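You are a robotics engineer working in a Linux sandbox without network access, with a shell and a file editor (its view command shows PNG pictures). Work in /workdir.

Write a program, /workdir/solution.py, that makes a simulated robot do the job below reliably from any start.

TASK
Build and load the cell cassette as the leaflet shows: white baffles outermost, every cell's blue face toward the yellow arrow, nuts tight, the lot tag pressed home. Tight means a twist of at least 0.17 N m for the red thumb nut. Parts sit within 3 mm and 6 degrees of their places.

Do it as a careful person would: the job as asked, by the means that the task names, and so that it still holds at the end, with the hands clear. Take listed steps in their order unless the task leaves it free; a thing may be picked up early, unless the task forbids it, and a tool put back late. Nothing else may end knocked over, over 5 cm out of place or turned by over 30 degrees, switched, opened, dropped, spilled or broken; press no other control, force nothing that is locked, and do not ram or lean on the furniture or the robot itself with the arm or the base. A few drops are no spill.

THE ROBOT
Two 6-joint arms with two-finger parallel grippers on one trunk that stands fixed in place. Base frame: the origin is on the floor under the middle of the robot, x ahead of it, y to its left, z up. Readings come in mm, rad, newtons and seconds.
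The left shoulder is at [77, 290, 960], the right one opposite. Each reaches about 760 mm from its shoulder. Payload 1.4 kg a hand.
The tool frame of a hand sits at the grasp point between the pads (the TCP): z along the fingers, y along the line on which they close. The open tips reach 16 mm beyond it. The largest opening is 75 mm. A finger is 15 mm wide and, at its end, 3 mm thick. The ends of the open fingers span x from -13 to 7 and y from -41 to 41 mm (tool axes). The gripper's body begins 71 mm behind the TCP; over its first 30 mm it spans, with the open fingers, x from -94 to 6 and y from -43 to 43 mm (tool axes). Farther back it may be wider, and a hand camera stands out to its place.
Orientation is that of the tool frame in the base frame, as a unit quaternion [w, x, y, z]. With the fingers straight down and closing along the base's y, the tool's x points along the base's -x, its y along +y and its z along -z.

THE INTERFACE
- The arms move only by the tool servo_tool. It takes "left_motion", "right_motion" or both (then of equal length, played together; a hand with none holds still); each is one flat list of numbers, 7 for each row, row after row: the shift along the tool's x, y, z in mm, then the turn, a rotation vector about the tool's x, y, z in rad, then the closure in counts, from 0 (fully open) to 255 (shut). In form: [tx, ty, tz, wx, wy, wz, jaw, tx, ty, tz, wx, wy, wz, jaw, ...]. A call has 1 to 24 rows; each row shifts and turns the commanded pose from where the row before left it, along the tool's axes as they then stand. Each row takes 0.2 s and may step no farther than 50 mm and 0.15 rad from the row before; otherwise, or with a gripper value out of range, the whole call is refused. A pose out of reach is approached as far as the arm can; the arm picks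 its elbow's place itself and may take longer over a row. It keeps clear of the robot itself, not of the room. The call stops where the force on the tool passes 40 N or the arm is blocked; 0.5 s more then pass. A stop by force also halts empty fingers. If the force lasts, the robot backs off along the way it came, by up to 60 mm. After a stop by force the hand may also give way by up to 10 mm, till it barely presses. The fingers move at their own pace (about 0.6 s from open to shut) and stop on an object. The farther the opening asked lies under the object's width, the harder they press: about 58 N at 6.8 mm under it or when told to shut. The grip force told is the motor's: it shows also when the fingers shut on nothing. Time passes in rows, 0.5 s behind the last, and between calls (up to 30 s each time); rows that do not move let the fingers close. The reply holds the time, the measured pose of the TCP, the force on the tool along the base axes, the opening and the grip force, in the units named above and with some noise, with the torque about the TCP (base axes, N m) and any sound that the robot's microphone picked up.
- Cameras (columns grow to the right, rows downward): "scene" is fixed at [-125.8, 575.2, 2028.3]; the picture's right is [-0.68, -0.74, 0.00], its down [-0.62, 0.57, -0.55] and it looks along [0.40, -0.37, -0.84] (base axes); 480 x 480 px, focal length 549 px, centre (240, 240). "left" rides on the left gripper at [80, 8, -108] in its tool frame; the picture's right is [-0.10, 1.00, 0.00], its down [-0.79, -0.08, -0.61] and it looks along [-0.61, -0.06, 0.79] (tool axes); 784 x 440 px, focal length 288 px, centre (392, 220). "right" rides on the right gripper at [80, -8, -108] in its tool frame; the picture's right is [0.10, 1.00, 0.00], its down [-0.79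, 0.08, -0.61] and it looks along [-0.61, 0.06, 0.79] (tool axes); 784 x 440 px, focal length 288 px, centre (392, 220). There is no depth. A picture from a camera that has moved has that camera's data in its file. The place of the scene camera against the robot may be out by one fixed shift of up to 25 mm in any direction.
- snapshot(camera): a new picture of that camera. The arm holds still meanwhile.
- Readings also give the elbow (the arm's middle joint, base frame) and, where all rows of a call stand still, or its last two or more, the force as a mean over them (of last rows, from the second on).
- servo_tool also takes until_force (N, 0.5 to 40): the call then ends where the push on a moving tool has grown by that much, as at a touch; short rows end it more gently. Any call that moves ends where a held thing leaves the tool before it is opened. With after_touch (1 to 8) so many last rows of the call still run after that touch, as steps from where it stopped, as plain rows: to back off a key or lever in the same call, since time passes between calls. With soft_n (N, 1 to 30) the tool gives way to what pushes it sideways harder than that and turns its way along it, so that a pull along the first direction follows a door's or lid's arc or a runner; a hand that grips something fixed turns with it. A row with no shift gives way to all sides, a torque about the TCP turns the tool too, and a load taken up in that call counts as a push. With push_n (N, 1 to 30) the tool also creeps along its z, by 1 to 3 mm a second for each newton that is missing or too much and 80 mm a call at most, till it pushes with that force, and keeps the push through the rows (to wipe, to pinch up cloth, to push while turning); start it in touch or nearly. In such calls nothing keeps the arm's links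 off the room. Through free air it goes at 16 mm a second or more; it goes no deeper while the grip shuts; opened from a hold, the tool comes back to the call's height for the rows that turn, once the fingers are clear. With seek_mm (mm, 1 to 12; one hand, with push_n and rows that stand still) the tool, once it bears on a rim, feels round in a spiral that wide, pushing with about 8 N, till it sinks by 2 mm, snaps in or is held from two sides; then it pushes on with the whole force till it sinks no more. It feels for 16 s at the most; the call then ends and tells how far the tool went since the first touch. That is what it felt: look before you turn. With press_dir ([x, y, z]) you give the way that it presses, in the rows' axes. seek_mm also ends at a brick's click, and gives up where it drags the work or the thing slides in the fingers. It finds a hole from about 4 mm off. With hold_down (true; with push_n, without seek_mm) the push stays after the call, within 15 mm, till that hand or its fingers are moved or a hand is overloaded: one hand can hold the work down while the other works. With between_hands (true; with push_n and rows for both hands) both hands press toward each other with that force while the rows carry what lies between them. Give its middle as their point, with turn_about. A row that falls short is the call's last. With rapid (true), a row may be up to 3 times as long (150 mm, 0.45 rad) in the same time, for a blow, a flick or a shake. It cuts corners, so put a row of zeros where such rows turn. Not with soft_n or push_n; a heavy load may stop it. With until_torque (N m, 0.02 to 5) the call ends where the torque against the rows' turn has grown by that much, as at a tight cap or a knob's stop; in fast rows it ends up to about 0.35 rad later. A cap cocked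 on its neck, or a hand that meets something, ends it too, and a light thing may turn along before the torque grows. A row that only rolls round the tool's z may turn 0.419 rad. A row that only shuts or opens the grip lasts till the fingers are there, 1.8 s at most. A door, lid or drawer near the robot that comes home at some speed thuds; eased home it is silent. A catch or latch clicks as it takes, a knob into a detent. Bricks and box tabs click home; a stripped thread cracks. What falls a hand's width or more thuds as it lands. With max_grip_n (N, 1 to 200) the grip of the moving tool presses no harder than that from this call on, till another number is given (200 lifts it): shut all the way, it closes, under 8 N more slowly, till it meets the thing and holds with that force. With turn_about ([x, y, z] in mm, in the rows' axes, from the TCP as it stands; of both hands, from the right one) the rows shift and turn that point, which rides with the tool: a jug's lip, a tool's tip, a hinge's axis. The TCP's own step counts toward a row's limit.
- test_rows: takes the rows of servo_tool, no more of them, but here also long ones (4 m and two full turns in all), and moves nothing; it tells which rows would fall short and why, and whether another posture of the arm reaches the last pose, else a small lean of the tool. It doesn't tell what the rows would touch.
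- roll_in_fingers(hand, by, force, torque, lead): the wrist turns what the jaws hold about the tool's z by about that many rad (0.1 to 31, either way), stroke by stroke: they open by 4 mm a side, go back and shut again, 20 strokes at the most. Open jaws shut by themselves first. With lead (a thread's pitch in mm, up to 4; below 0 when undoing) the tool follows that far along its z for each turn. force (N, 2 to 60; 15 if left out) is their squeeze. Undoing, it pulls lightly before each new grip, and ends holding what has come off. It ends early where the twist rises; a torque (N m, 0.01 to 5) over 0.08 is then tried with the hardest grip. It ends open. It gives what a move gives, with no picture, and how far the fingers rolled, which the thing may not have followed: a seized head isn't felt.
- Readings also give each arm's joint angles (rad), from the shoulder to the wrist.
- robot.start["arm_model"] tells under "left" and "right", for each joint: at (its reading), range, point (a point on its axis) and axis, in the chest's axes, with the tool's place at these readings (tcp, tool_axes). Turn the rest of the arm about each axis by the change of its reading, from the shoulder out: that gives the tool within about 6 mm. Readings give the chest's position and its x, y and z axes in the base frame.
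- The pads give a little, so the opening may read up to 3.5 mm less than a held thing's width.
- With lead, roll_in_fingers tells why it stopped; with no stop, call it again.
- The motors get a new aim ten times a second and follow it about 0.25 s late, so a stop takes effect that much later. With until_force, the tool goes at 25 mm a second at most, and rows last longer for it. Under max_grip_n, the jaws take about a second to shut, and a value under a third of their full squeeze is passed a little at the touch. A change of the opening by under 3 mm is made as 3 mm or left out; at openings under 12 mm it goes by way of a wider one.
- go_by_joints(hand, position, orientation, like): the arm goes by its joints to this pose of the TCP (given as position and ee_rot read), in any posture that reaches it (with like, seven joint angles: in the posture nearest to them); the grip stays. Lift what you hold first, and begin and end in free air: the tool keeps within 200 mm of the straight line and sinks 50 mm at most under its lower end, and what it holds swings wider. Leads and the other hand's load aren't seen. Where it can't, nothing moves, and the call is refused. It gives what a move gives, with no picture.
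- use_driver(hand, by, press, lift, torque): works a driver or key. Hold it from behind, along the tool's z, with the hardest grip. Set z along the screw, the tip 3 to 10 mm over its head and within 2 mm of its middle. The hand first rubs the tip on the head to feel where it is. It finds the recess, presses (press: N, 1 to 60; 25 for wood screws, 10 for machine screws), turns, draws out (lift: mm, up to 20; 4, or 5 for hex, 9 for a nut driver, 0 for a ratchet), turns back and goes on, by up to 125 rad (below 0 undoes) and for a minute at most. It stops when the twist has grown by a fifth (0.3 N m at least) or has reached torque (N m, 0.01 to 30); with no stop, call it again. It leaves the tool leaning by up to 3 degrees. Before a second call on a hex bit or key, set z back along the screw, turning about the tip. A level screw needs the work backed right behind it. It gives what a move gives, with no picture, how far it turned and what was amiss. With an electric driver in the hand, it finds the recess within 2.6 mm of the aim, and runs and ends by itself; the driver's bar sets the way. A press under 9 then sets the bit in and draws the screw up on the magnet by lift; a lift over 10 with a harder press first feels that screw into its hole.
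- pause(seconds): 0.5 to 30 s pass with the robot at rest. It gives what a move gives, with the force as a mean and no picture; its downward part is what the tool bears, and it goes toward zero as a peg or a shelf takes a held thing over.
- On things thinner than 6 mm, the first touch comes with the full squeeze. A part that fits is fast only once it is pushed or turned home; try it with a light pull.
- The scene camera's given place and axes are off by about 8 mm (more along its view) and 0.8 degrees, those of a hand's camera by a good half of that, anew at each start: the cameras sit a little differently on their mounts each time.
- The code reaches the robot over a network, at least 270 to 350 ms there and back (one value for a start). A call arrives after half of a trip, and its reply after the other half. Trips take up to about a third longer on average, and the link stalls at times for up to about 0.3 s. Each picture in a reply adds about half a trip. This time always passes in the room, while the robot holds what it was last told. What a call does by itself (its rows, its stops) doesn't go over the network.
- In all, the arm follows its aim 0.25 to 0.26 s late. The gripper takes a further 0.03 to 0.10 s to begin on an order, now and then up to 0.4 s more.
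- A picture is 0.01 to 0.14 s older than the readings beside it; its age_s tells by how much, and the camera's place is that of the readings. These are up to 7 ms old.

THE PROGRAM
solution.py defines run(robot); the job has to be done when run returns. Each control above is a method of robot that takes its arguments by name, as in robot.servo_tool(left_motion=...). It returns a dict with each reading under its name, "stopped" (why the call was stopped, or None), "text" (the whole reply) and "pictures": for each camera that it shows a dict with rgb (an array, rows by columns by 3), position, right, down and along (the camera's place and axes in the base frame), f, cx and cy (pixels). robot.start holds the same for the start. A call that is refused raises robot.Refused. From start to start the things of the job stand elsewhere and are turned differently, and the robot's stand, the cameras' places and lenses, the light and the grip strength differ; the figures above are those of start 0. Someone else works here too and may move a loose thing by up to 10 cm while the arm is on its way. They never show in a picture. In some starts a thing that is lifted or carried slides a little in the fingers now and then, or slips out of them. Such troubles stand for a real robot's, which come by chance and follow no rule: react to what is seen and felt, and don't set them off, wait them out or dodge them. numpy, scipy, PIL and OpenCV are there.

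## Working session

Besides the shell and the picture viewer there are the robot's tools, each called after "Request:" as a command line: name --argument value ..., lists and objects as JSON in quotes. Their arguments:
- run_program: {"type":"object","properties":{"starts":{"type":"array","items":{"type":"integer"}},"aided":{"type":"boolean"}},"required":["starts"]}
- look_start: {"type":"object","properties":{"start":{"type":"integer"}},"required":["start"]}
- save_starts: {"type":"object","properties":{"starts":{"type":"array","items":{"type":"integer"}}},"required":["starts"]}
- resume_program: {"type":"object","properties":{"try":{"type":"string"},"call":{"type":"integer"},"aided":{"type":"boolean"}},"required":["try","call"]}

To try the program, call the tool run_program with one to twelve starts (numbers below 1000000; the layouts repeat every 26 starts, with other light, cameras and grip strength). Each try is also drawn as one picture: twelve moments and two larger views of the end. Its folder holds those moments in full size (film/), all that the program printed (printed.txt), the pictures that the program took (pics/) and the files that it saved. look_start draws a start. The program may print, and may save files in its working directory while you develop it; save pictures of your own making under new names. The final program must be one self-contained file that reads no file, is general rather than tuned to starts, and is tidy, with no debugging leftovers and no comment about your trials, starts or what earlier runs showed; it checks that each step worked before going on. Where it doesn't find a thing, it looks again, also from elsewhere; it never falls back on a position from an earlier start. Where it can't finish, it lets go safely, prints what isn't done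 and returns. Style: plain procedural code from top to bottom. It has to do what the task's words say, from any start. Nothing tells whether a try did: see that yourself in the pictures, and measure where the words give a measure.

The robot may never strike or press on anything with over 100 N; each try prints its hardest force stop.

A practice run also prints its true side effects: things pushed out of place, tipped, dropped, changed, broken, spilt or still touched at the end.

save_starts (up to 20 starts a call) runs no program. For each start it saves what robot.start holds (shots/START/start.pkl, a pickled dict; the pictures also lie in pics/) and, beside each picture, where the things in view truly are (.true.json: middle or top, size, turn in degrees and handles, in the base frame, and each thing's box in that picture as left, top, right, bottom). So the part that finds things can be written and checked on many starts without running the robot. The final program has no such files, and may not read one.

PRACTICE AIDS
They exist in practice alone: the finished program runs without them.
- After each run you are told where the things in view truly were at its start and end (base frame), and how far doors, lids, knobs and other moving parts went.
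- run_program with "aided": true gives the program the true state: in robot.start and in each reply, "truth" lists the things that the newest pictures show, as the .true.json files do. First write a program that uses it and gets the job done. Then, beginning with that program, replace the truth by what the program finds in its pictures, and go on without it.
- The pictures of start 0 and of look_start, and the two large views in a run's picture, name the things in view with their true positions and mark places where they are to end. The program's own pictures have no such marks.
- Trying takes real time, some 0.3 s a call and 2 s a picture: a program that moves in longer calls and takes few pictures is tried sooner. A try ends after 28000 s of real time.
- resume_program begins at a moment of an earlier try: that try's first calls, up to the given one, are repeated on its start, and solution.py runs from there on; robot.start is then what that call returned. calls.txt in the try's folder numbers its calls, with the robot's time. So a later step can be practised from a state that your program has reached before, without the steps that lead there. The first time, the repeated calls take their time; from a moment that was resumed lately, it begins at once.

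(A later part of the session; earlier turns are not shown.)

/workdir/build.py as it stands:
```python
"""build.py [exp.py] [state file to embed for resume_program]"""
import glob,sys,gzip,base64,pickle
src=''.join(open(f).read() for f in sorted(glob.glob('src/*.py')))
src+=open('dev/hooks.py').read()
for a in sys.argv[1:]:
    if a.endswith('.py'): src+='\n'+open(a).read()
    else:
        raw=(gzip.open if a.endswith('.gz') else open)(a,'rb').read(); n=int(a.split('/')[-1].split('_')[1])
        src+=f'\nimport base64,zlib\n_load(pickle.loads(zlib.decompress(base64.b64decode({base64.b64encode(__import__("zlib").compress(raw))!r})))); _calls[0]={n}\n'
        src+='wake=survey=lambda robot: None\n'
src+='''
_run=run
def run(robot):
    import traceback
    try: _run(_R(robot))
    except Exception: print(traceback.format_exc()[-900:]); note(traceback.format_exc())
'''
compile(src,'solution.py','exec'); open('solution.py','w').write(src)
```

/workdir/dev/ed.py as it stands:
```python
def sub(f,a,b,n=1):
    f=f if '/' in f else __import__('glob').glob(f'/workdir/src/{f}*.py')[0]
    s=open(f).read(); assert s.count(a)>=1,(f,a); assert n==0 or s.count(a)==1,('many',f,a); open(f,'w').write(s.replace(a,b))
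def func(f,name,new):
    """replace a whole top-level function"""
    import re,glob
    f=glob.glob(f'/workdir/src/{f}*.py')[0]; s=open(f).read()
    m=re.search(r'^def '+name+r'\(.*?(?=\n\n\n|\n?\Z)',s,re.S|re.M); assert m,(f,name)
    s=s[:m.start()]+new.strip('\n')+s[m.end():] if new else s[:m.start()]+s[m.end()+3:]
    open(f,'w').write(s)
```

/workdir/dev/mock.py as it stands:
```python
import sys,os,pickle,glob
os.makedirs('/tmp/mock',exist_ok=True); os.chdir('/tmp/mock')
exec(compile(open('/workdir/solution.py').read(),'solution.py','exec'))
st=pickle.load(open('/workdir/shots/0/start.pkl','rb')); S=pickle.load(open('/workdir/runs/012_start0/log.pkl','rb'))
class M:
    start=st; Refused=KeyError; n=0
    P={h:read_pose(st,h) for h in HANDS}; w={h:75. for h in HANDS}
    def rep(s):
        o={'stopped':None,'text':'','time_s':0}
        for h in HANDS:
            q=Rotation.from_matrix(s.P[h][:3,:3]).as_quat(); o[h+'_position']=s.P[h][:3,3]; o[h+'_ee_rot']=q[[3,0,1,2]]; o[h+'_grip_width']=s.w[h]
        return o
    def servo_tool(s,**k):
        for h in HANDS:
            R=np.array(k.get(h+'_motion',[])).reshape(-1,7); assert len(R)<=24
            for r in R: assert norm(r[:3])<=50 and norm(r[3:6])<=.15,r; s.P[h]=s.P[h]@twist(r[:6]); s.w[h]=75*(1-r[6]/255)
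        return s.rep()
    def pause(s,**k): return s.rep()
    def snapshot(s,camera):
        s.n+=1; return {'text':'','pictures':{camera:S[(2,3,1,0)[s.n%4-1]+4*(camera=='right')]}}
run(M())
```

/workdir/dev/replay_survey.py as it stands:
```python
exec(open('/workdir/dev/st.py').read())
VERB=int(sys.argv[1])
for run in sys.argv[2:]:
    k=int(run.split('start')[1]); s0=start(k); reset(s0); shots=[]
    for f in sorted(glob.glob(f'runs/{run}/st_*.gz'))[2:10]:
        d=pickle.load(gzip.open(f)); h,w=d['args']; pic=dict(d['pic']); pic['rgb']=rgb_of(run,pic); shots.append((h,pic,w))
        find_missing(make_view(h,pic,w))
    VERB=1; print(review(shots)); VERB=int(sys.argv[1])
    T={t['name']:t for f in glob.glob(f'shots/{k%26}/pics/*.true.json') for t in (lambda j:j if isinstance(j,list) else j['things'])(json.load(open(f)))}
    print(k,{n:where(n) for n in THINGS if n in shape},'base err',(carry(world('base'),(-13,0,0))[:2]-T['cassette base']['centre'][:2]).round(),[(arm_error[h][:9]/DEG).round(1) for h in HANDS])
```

```bash
cd /workdir
sed -i 's/if norm(miss\[:2\]) < 28 and abs(miss\[5\]) < 15 \* DEG:/if norm(miss[:2]) < 35 and abs(miss[5]) < 20 * DEG:/' src/75_arrange.py
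python build.py && python dev/mock.py 2>&1 | tail -4; export OMP_NUM_THREADS=1 OPENBLAS_NUM_THREADS=1; python dev/replay_survey.py 0 015_start{0,4,5,8,11,14} 2>&1 | cut -c1-330
```

```text
Trying again: no grip on tag
Trying again: no grip on tag
Giving up: too many attempts
Not done: tag, end plate 1, end plate 2, comb 1, comb 2, baffle 1, baffle 2, cell 1, cell 2, cell 3, cell 4, cell 5, cell 6, cell 7, bar, nut 1, nut 2
  fit base 0 0.9 2146.21
  fit comb 2 0 0.95 786.81
  fit rack 0 0.94 2534.67
  fit comb 1 0 0.85 247.49
  fit comb 1 1 0.85 247.44
  fit stand 0 0.96 1543.54
  fit block 0 0.94 256.75
  fit tag 0 0.93 62.51
  fit nut 2 0 0.97 124.36
  fit nut 1 0 0.95 124.03
  fit base 0 0.87 4034.38
  fit comb 2 0 0.96 453.42
  fit comb 1 0 0.88 554.36
  fit rack 0 0.93 2588.42
  fit tag 0 0.96 88.03
  fit stand 0 0.97 1185.16
  fit base 0 0.92 3156.47
  fit comb 2 0 0.88 925.46
  fit comb 1 0 0.89 685.07
  fit stand 0 0.95 1096.29
  fit block 0 0.97 228.63
  fit rack 0 0.93 2029.41
  fit tag 0 0.93 33.57
  fit base 0 0.91 3182.83
  fit comb 2 0 0.88 1182.34
  fit comb 1 0 0.96 887.37
  fit stand 0 0.91 1930.22
  fit rack 0 0.9 1240.49
  fit tag 0 0.84 77.05
  fit tag 1 0.84 77.02
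  fit tag 4 0.84 76.88
  fit base 0 0.85 2319.74
  fit comb 2 0 0.93 687.51
  fit rack 0 0.82 3092.18
  fit rack 1 0.81 3090.57
  fit rack 4 0.82 3093.34
  fit stand 0 0.9 1353.91
  fit block 0 0.93 215.26
  fit nut 2 0 0.97 147.18
  fit nut 1 0 0.97 157.08
  fit tag 0 0.88 56.11
  fit comb 1 0 0.72 82.16
  fit comb 1 1 0.72 78.3
  fit comb 1 4 0.73 72.79
  fit base 0 0.88 3573.83
  fit comb 2 0 0.91 181.52
  fit tag 0 0.95 80.2
  fit rack 0 0.9 2413.56
  fit comb 1 0 0.75 93.37
  fit comb 1 1 0.77 90.4
  fit comb 1 4 0.77 90.48
  fit stand 0 0.93 26.81
  fit base 0 0.87 3238.98
  fit rack 0 0.8 1952.87
  fit rack 1 0.8 1940.75
  fit rack 4 0.8 1940.4
  fit nut 1 0 0.94 129.82
  fit nut 2 0 0.96 139.43
  fit comb 2 0 0.87 189.25
  fit tag 0 0.93 65.24
  fit base 0 0.9 3182.65
  fit comb 2 0 0.88 1180.65
  fit comb 1 0 0.96 886.38
  fit stand 0 0.91 1929.79
  fit tag 0 0.84 77.03
  fit tag 1 0.84 77.02
  fit tag 4 0.84 76.88
  fit rack 0 0.92 1241.84
blue [0.99 0.96 0.94 0.92 0.88 0.85 0.8  0.   0.   0.   0.   0.   0.   0.   0.   0.   0.   0.  ]
True
0 {'base': (485, 54, -96), 'rack': (521, -237, 1), 'stand': (471, 398, -93), 'comb 1': (541, 499, -169), 'comb 2': (429, 283, 7), 'nut 1': (321, -320, 106), 'nut 2': (300, -223, 79), 'tag': (578, 263, -103), 'block': (347, 369, 89)} base err [ 3. -3.] [array([ 1.7, -0.6,  3.6,  2.9, -0.2,  5. ,  0.3, -0. ,  0.1]), array([ 0. ,  
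  fit base 0 0.89 2603.74
  fit comb 1 0 0.92 692.15
  fit comb 2 0 0.9 647.93
  fit bar 0 0.97 752.53
  fit rack 0 0.93 1143.1
  fit stand 0 0.94 1065.34
  fit block 0 0.95 307.03
  fit nut 1 0 0.97 100.75
  fit nut 2 0 0.94 37.18
  fit base 0 0.83 2999.03
  fit base 1 0.83 3004.45
  fit base 4 0.83 3020.48
  fit comb 2 0 0.97 617.48
  fit comb 1 0 0.97 521.87
  fit rack 0 0.92 3692.09
  fit nut 2 0 0.94 79.61
  fit stand 0 0.93 815.44
  fit base 0 0.9 2860.38
  fit comb 2 0 0.91 506.66
  fit comb 1 0 0.92 476.22
  fit bar 0 0.94 675.87
  fit stand 0 0.94 1353.26
  fit rack 0 0.87 2740.49
  fit block 0 0.89 227.94
  fit tag 0 0.94 73.29
  fit nut 2 0 0.95 66.62
  fit nut 1 0 0.86 130.1
  fit base 0 0.87 3402.2
  fit comb 1 0 0.84 1048.92
  fit comb 1 1 0.84 1050.47
  fit comb 1 4 0.84 1050.55
  fit comb 2 0 0.82 813.83
  fit comb 2 1 0.82 814.08
  fit comb 2 4 0.82 814.1
  fit stand 0 0.92 1877.02
  fit bar 0 0.83 588.14
  fit bar 1 0.83 588.04
  fit bar 4 0.82 588.13
  fit rack 0 0.83 2387.67
  fit rack 1 0.84 2392.95
  fit rack 4 0.84 2392.61
  fit tag 0 0.97 98.12
  fit nut 2 0 0.94 72.63
  fit block 0 0.98 41.59
  fit base 0 0.82 2478.89
  fit base 1 0.82 2483.06
  fit base 4 0.82 2484.12
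  fit comb 1 0 0.91 522.82
  fit bar 0 0.93 616.87
  fit comb 2 0 0.86 492.57
  fit rack 0 0.75 2051.54
  fit rack 1 0.77 2151.72
  fit rack 4 0.79 2076.72
  fit stand 0 0.88 1235.52
  fit block 0 0.95 195.99
  fit nut 1 0 0.95 121.59
  fit base 0 0.85 3408.62
  fit rack 0 0.92 3360.37
  fit comb 1 0 0.89 480.66
  fit comb 2 0 0.89 439.04
  fit nut 2 0 0.91 81.62
  fit stand 0 0.93 45.86
  fit base 0 0.85 2922.43
  fit rack 0 0.77 2203.29
  fit rack 1 0.81 2217.72
  fit rack 4 0.78 2211.38
  fit bar 0 0.9 426.46
  fit comb 1 0 0.81 318.61
  fit comb 1 1 0.83 317.15
  fit comb 1 4 0.82 317.34
  fit comb 2 0 0.86 286.54
  fit nut 1 0 0.95 117.63
  fit nut 2 0 0.94 70.5
  fit base 0 0.88 3397.08
  fit comb 1 0 0.84 1048.53
  fit comb 1 1 0.84 1048.78
  fit comb 1 4 0.84 1048.96
  fit comb 2 0 0.82 812.52
  fit comb 2 1 0.82 812.5
  fit comb 2 4 0.82 814.1
  fit stand 0 0.92 1877.11
  fit bar 0 0.82 587.79
  fit bar 1 0.82 587.83
  fit bar 4 0.83 587.72
  fit rack 0 0.84 2390.48
  fit rack 1 0.84 2384.44
  fit rack 4 0.88 2379.79
  fit tag 0 0.97 98.15
  fit nut 2 0 0.94 72.6
  fit block 0 0.98 41.6
blue [0.99 0.94 0.9  0.93 0.94 0.88 0.79 0.   0.   0.   0.   0.   0.   0.   0.   0.   0.   0.  ]
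True
4 {'base': (492, 118, -93), 'rack': (549, -161, -18), 'stand': (511, 463, 92), 'comb 1': (529, 319, 1), 'comb 2': (575, 370, 3), 'bar': (366, 137, -90), 'nut 1': (342, -170, 13), 'nut 2': (684, 81, -14), 'tag': (531, 546, -115), 'block': (388, 425, -90)} base err [1. 5.] [array([ 0.4,  0.6, -0.3, -1.6, -2.1, -2.9,  0.4, -0. , -0
  fit base 0 0.89 2177.16
  fit comb 2 0 0.87 833.04
  fit comb 1 0 0.88 849.84
  fit bar 0 0.98 708.5
  fit rack 0 0.93 2523.0
  fit stand 0 0.93 1319.18
  fit block 0 0.91 249.35
  fit tag 0 0.91 110.74
  fit base 0 0.87 3356.91
  fit comb 1 0 0.85 1177.28
  fit comb 1 1 0.85 1178.47
  fit comb 2 0 0.96 635.35
  fit stand 0 0.93 1514.26
  fit rack 0 0.92 997.97
  fit nut 2 0 0.98 85.49
  fit nut 1 0 0.96 95.04
  fit base 0 0.87 3093.91
  fit comb 2 0 0.89 681.51
  fit comb 1 0 0.82 559.33
  fit comb 1 1 0.85 561.86
  fit comb 1 4 0.85 561.77
  fit bar 0 0.94 613.79
  fit block 0 0.94 204.43
  fit stand 0 0.9 406.63
  fit tag 0 0.92 86.54
  fit rack 0 0.89 921.23
  fit nut 2 0 0.94 71.69
  fit nut 1 0 0.95 78.9
  fit base 0 0.82 2746.93
  fit base 1 0.81 2748.29
  fit base 4 0.82 2750.13
  fit comb 1 0 0.92 663.59
  fit comb 2 0 0.95 921.02
  fit stand 0 0.93 1403.82
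  fit block 0 0.91 301.29
  fit tag 0 0.86 83.55
  fit nut 2 0 0.92 77.56
  fit nut 1 0 0.94 85.31
  fit rack 0 0.93 176.67
  fit base 0 0.91 2227.76
  fit comb 2 0 0.87 797.66
  fit bar 0 0.97 704.64
  fit rack 0 0.94 3488.51
  fit comb 1 0 0.75 322.15
  fit comb 1 1 0.74 313.92
  fit comb 1 4 0.75 305.93
  fit stand 0 0.91 1056.79
  fit block 0 0.93 178.91
  fit tag 0 0.98 71.77
  fit base 0 0.88 3857.45
  fit comb 2 0 0.91 927.75
  fit comb 1 0 0.8 260.16
  fit comb 1 1 0.78 240.54
  fit comb 1 4 0.78 243.79
  fit stand 0 0.94 911.62
  fit nut 1 0 0.97 93.75
  fit nut 2 0 0.94 84.78
  fit rack 0 0.93 1704.68
  fit base 0 0.88 3221.98
  fit comb 2 0 0.93 941.07
  fit bar 0 0.96 739.97
  fit rack 0 0.91 1939.26
  fit stand 0 0.93 708.29
  fit comb 1 0 0.84 170.42
  fit comb 1 1 0.83 169.05
  fit comb 1 4 0.83 169.03
  fit nut 1 0 0.96 67.35
  fit nut 2 0 0.94 70.72
  fit base 0 0.82 2739.3
  fit base 1 0.82 2741.74
  fit base 4 0.82 2751.31
  fit comb 1 0 0.92 662.89
  fit comb 2 0 0.95 920.59
  fit stand 0 0.93 1402.86
  fit block 0 0.91 301.13
  fit tag 0 0.86 83.53
  fit nut 2 0 0.92 77.48
  fit nut 1 0 0.95 85.22
  fit rack 0 0.9 182.68
blue [0.93 0.75 0.78 0.85 0.9  0.84 0.91 0.   0.   0.   0.   0.   0.   0.   0.   0.   0.   0.  ]
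True
5 {'base': (488, -21, -80), 'rack': (470, -285, 11), 'stand': (542, 329, -88), 'comb 1': (648, 474, 171), 'comb 2': (487, 199, 175), 'bar': (326, -27, -89), 'nut 1': (626, -37, 50), 'nut 2': (666, 37, -176), 'tag': (367, 364, -115), 'block': (393, 320, 0)} base err [ 1. -0.] [array([ 0.4,  0.7,  2. , -1. ,  0.8,  0.3,  0.3,  0. 
  fit base 0 0.9 2378.53
  fit comb 1 0 0.82 764.12
  fit comb 1 1 0.82 764.12
  fit comb 1 4 0.82 764.16
  fit bar 0 0.97 696.94
  fit rack 0 0.95 2745.75
  fit comb 2 0 0.96 235.66
  fit stand 0 0.93 1442.92
  fit block 0 0.94 263.18
  fit tag 0 0.86 94.23
  fit nut 1 0 0.97 104.87
  fit nut 2 0 0.94 38.69
  fit base 0 0.91 4161.21
  fit comb 1 0 0.9 718.94
  fit comb 2 0 0.9 677.78
  fit rack 0 0.89 1722.31
  fit stand 0 0.94 1740.11
  fit nut 2 0 0.92 90.69
  fit base 0 0.91 3149.72
  fit comb 1 0 0.93 471.28
  fit comb 2 0 0.93 518.62
  fit bar 0 0.94 729.08
  fit stand 0 0.9 871.87
  fit rack 0 0.91 1444.17
  fit block 0 0.97 204.93
  fit tag 0 0.93 107.98
  fit nut 1 0 0.87 141.33
  fit nut 2 0 0.94 75.57
  fit base 0 0.9 3143.42
  fit comb 1 0 0.92 787.86
  fit comb 2 0 0.91 506.94
  fit stand 0 0.93 1190.06
  fit block 0 0.93 301.39
  fit tag 0 0.94 179.5
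  fit bar 0 0.93 344.01
  fit rack 0 0.85 301.33
  fit nut 2 0 0.95 79.09
  fit base 0 0.9 2314.17
  fit comb 1 0 0.85 681.16
  fit comb 1 1 0.85 682.5
  fit bar 0 0.98 646.13
  fit rack 0 0.92 3729.68
  fit stand 0 0.89 1050.86
  fit block 0 0.95 180.01
  fit nut 1 0 0.97 128.42
  fit tag 0 0.92 83.81
  fit nut 2 0 0.94 69.88
  fit comb 2 0 0.82 23.39
  fit base 0 0.9 3603.54
  fit comb 2 0 0.95 606.59
  fit comb 1 0 0.91 780.91
  fit nut 2 0 0.96 92.62
  fit stand 0 0.88 673.16
  fit rack 0 0.95 1274.73
  fit base 0 0.88 2998.01
  fit comb 1 0 0.88 804.66
  fit comb 2 0 0.95 468.24
  fit bar 0 0.95 539.3
  fit rack 0 0.94 2261.67
  fit nut 1 0 0.98 125.77
  fit stand 0 0.89 548.13
  fit nut 2 0 0.95 67.63
  fit base 0 0.89 3138.98
  fit comb 1 0 0.92 787.86
  fit comb 2 0 0.91 506.75
  fit stand 0 0.92 1198.25
  fit block 0 0.93 301.15
  fit tag 0 0.95 179.35
  fit bar 0 0.93 347.15
  fit rack 0 0.85 304.27
  fit nut 2 0 0.94 78.33
blue [0.85 0.73 0.74 0.71 0.82 0.83 0.83 0.   0.   0.   0.   0.   0.   0.   0.   0.   0.   0.  ]
True
8 {'base': (486, 30, 89), 'rack': (434, -259, 16), 'stand': (574, 408, -108), 'comb 1': (527, 274, -177), 'comb 2': (656, 96, -99), 'bar': (334, 74, -96), 'nut 1': (336, -115, 132), 'nut 2': (635, -131, 170), 'tag': (324, 177, -92), 'block': (391, 369, 90)} base err [-1. -1.] [array([-2. ,  0.4, -0.1, -0.4, -1.9,  2.6,  0.4,  0.
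  fit base 0 0.93 1603.9
  fit comb 2 0 0.89 712.5
  fit comb 1 0 0.94 637.56
  fit bar 0 0.98 693.55
  fit stand 0 0.93 1170.54
  fit rack 0 0.93 1936.8
  fit block 0 0.97 222.36
  fit tag 0 0.95 69.54
  fit nut 2 0 0.97 101.25
  fit base 0 0.89 4001.86
  fit comb 1 0 0.88 814.48
  fit comb 2 0 0.97 516.35
  fit stand 0 0.96 1510.26
  fit tag 0 0.91 92.37
  fit rack 0 0.96 874.09
  fit nut 1 0 0.94 79.62
  fit base 0 0.88 2813.47
  fit comb 2 0 0.88 875.79
  fit comb 1 0 0.86 832.9
  fit bar 0 0.91 594.3
  fit block 0 0.97 204.43
  fit tag 0 0.86 52.52
  fit rack 0 0.92 587.83
  fit nut 1 0 0.93 70.75
  fit stand 0 0.91 284.67
  fit base 0 0.84 2658.97
  fit base 1 0.85 2661.5
  fit base 4 0.85 2658.9
  fit comb 1 0 0.87 1162.94
  fit comb 2 0 0.87 1133.09
  fit stand 0 0.95 1239.71
  fit block 0 0.94 291.46
  fit tag 0 0.9 72.79
  fit nut 1 0 0.83 65.39
  fit nut 1 1 0.86 65.35
  fit rack 0 0.92 327.69
  fit bar 0 0.96 91.39
  fit base 0 0.86 2124.83
  fit comb 1 0 0.9 596.61
  fit comb 2 0 0.93 636.59
  fit bar 0 0.97 728.9
  fit rack 0 0.89 3648.45
  fit stand 0 0.91 962.7
  fit block 0 0.94 192.9
  fit nut 2 0 0.97 124.77
  fit nut 1 0 0.91 68.19
  fit tag 0 0.81 8.4
  fit base 0 0.87 3989.05
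  fit comb 1 0 0.94 874.44
  fit comb 2 0 0.95 750.63
  fit stand 0 0.91 1394.42
  fit rack 0 0.88 2921.71
  fit nut 1 0 0.91 79.94
  fit base 0 0.84 2957.83
  fit base 1 0.84 2956.98
  fit base 4 0.84 2955.12
  fit comb 1 0 0.93 692.94
  fit bar 0 0.96 696.34
  fit comb 2 0 0.95 575.34
  fit rack 0 0.9 1551.53
  fit stand 0 0.92 1000.08
  fit nut 2 0 0.96 115.86
  fit base 0 0.85 2658.85
  fit comb 1 0 0.87 1162.68
  fit comb 2 0 0.87 1132.96
  fit stand 0 0.95 1238.95
  fit block 0 0.94 291.4
  fit tag 0 0.89 72.78
  fit rack 0 0.92 333.65
  fit nut 1 0 0.87 65.31
  fit bar 0 0.96 91.39
blue [0.99 0.94 0.94 0.95 0.9  0.93 0.95 0.   0.   0.   0.   0.   0.   0.   0.   0.   0.   0.  ]
True
11 {'base': (532, -80, -77), 'rack': (507, -365, -11), 'stand': (586, 288, -77), 'comb 1': (492, 124, -2), 'comb 2': (467, 196, 2), 'bar': (340, -45, -97), 'nut 1': (748, -271, 150), 'nut 2': (372, -244, -58), 'tag': (621, 401, -82), 'block': (394, 268, -1)} base err [-1. -4.] [array([ 1.6,  1. ,  1.3,  0.6,  1.3,  1.3,  0.2,  0
  fit comb 2 0 0.93 761.89
  fit comb 1 0 0.94 624.06
  fit bar 0 0.98 569.97
  fit base 0 0.91 558.27
  fit rack 0 0.93 1706.62
  fit stand 0 0.93 1221.22
  fit block 0 0.96 204.56
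  fit nut 1 0 0.97 80.84
  fit nut 2 0 0.97 79.85
  fit tag 0 0.95 47.68
  fit base 0 0.92 3567.38
  fit comb 2 0 0.89 699.02
  fit comb 1 0 0.98 590.69
  fit stand 0 0.97 1647.94
  fit rack 0 0.92 1519.71
  fit nut 1 0 0.93 176.47
  fit tag 0 0.9 54.4
  fit nut 2 0 0.85 159.46
  fit base 0 0.9 2480.43
  fit comb 2 0 0.88 917.27
  fit comb 1 0 0.95 653.41
  fit bar 0 0.93 610.46
  fit rack 0 0.93 1493.14
  fit block 0 0.95 187.12
  fit stand 0 0.96 665.77
  fit nut 1 0 0.92 104.7
  fit nut 2 0 0.97 101.61
  fit base 0 0.9 2625.8
  fit comb 1 0 0.85 826.9
  fit comb 2 0 0.92 843.42
  fit stand 0 0.96 1303.72
  fit rack 0 0.86 1134.6
  fit block 0 0.95 243.62
  fit bar 0 0.94 287.74
  fit tag 0 0.92 42.9
  fit nut 2 0 0.87 105.6
  fit nut 1 0 0.9 96.97
  fit comb 2 0 0.9 519.26
  fit base 0 0.83 722.82
  fit base 1 0.82 720.04
  fit base 4 0.82 716.93
  fit bar 0 0.97 606.31
  fit comb 1 0 0.85 444.85
  fit comb 1 1 0.84 445.66
  fit comb 1 4 0.82 446.15
  fit rack 0 0.86 3212.6
  fit stand 0 0.89 772.4
  fit block 0 0.91 161.17
  fit nut 1 0 0.97 94.01
  fit nut 2 0 0.97 92.2
  fit base 0 0.86 3414.3
  fit comb 2 0 0.93 863.62
  fit stand 0 0.92 1574.54
  fit rack 0 0.93 3051.57
  fit nut 2 0 0.95 151.34
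  fit tag 0 0.8 55.23
  fit tag 1 0.79 55.2
  fit tag 4 0.8 55.19
  fit nut 1 0 0.97 87.17
  fit comb 1 0 0.44 99.26
  fit comb 1 1 0.42 93.96
  fit comb 1 4 0.47 93.79
  fit block 0 0.98 107.9
  fit base 0 0.86 2346.19
  fit comb 2 0 0.94 635.04
  fit bar 0 0.93 613.58
  fit rack 0 0.88 1137.74
  fit stand 0 0.9 1213.62
  fit block 0 0.93 203.91
  fit nut 1 0 0.95 89.45
  fit nut 2 0 0.97 82.78
  fit tag 0 0.76 51.0
  fit tag 1 0.75 51.0
  fit tag 4 0.76 51.01
  fit comb 1 0 0.64 11.26
  fit base 0 0.89 2607.64
  fit comb 1 0 0.86 824.27
  fit comb 2 0 0.92 846.23
  fit stand 0 0.96 1302.73
  fit rack 0 0.86 1138.7
  fit block 0 0.95 243.46
  fit bar 0 0.94 287.5
  fit tag 0 0.92 42.85
  fit nut 2 0 0.87 105.46
  fit nut 1 0 0.9 96.85
blue [0.9  0.68 0.7  0.66 0.69 0.82 0.86 0.   0.   0.   0.   0.   0.   0.   0.   0.   0.   0.  ]
True
14 {'base': (610, -41, 2), 'rack': (544, -367, 17), 'stand': (565, 235, -90), 'comb 1': (570, 383, 9), 'comb 2': (489, 128, 14), 'bar': (409, -71, -92), 'nut 1': (466, -182, -149), 'nut 2': (494, -230, -106), 'tag': (749, 139, 160), 'block': (440, 222, -180)} base err [1. 2.] [array([-0.2,  0.1, -0.6, -1.4,  0.3, -0.6,  0.4,  0.
```

```bash
cd /workdir && ls && wc -l src/*.py solution.py
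```

```text
build.py
crop.py
dev
exp
fitgeo.py
geo.py
kin.py
kin0.py
lg.sh
mdl.py
mont.py
pics
runs
shots
solution.py
src
start0
top.py
v
   142 src/10_math.py
   140 src/20_shapes.py
   190 src/30_belief.py
   269 src/40_vision.py
   191 src/45_find.py
   215 src/50_motion.py
    85 src/55_survey.py
   275 src/60_plan.py
   331 src/70_skills.py
   171 src/75_arrange.py
   120 src/80_job.py
  2190 solution.py
  4319 total
```

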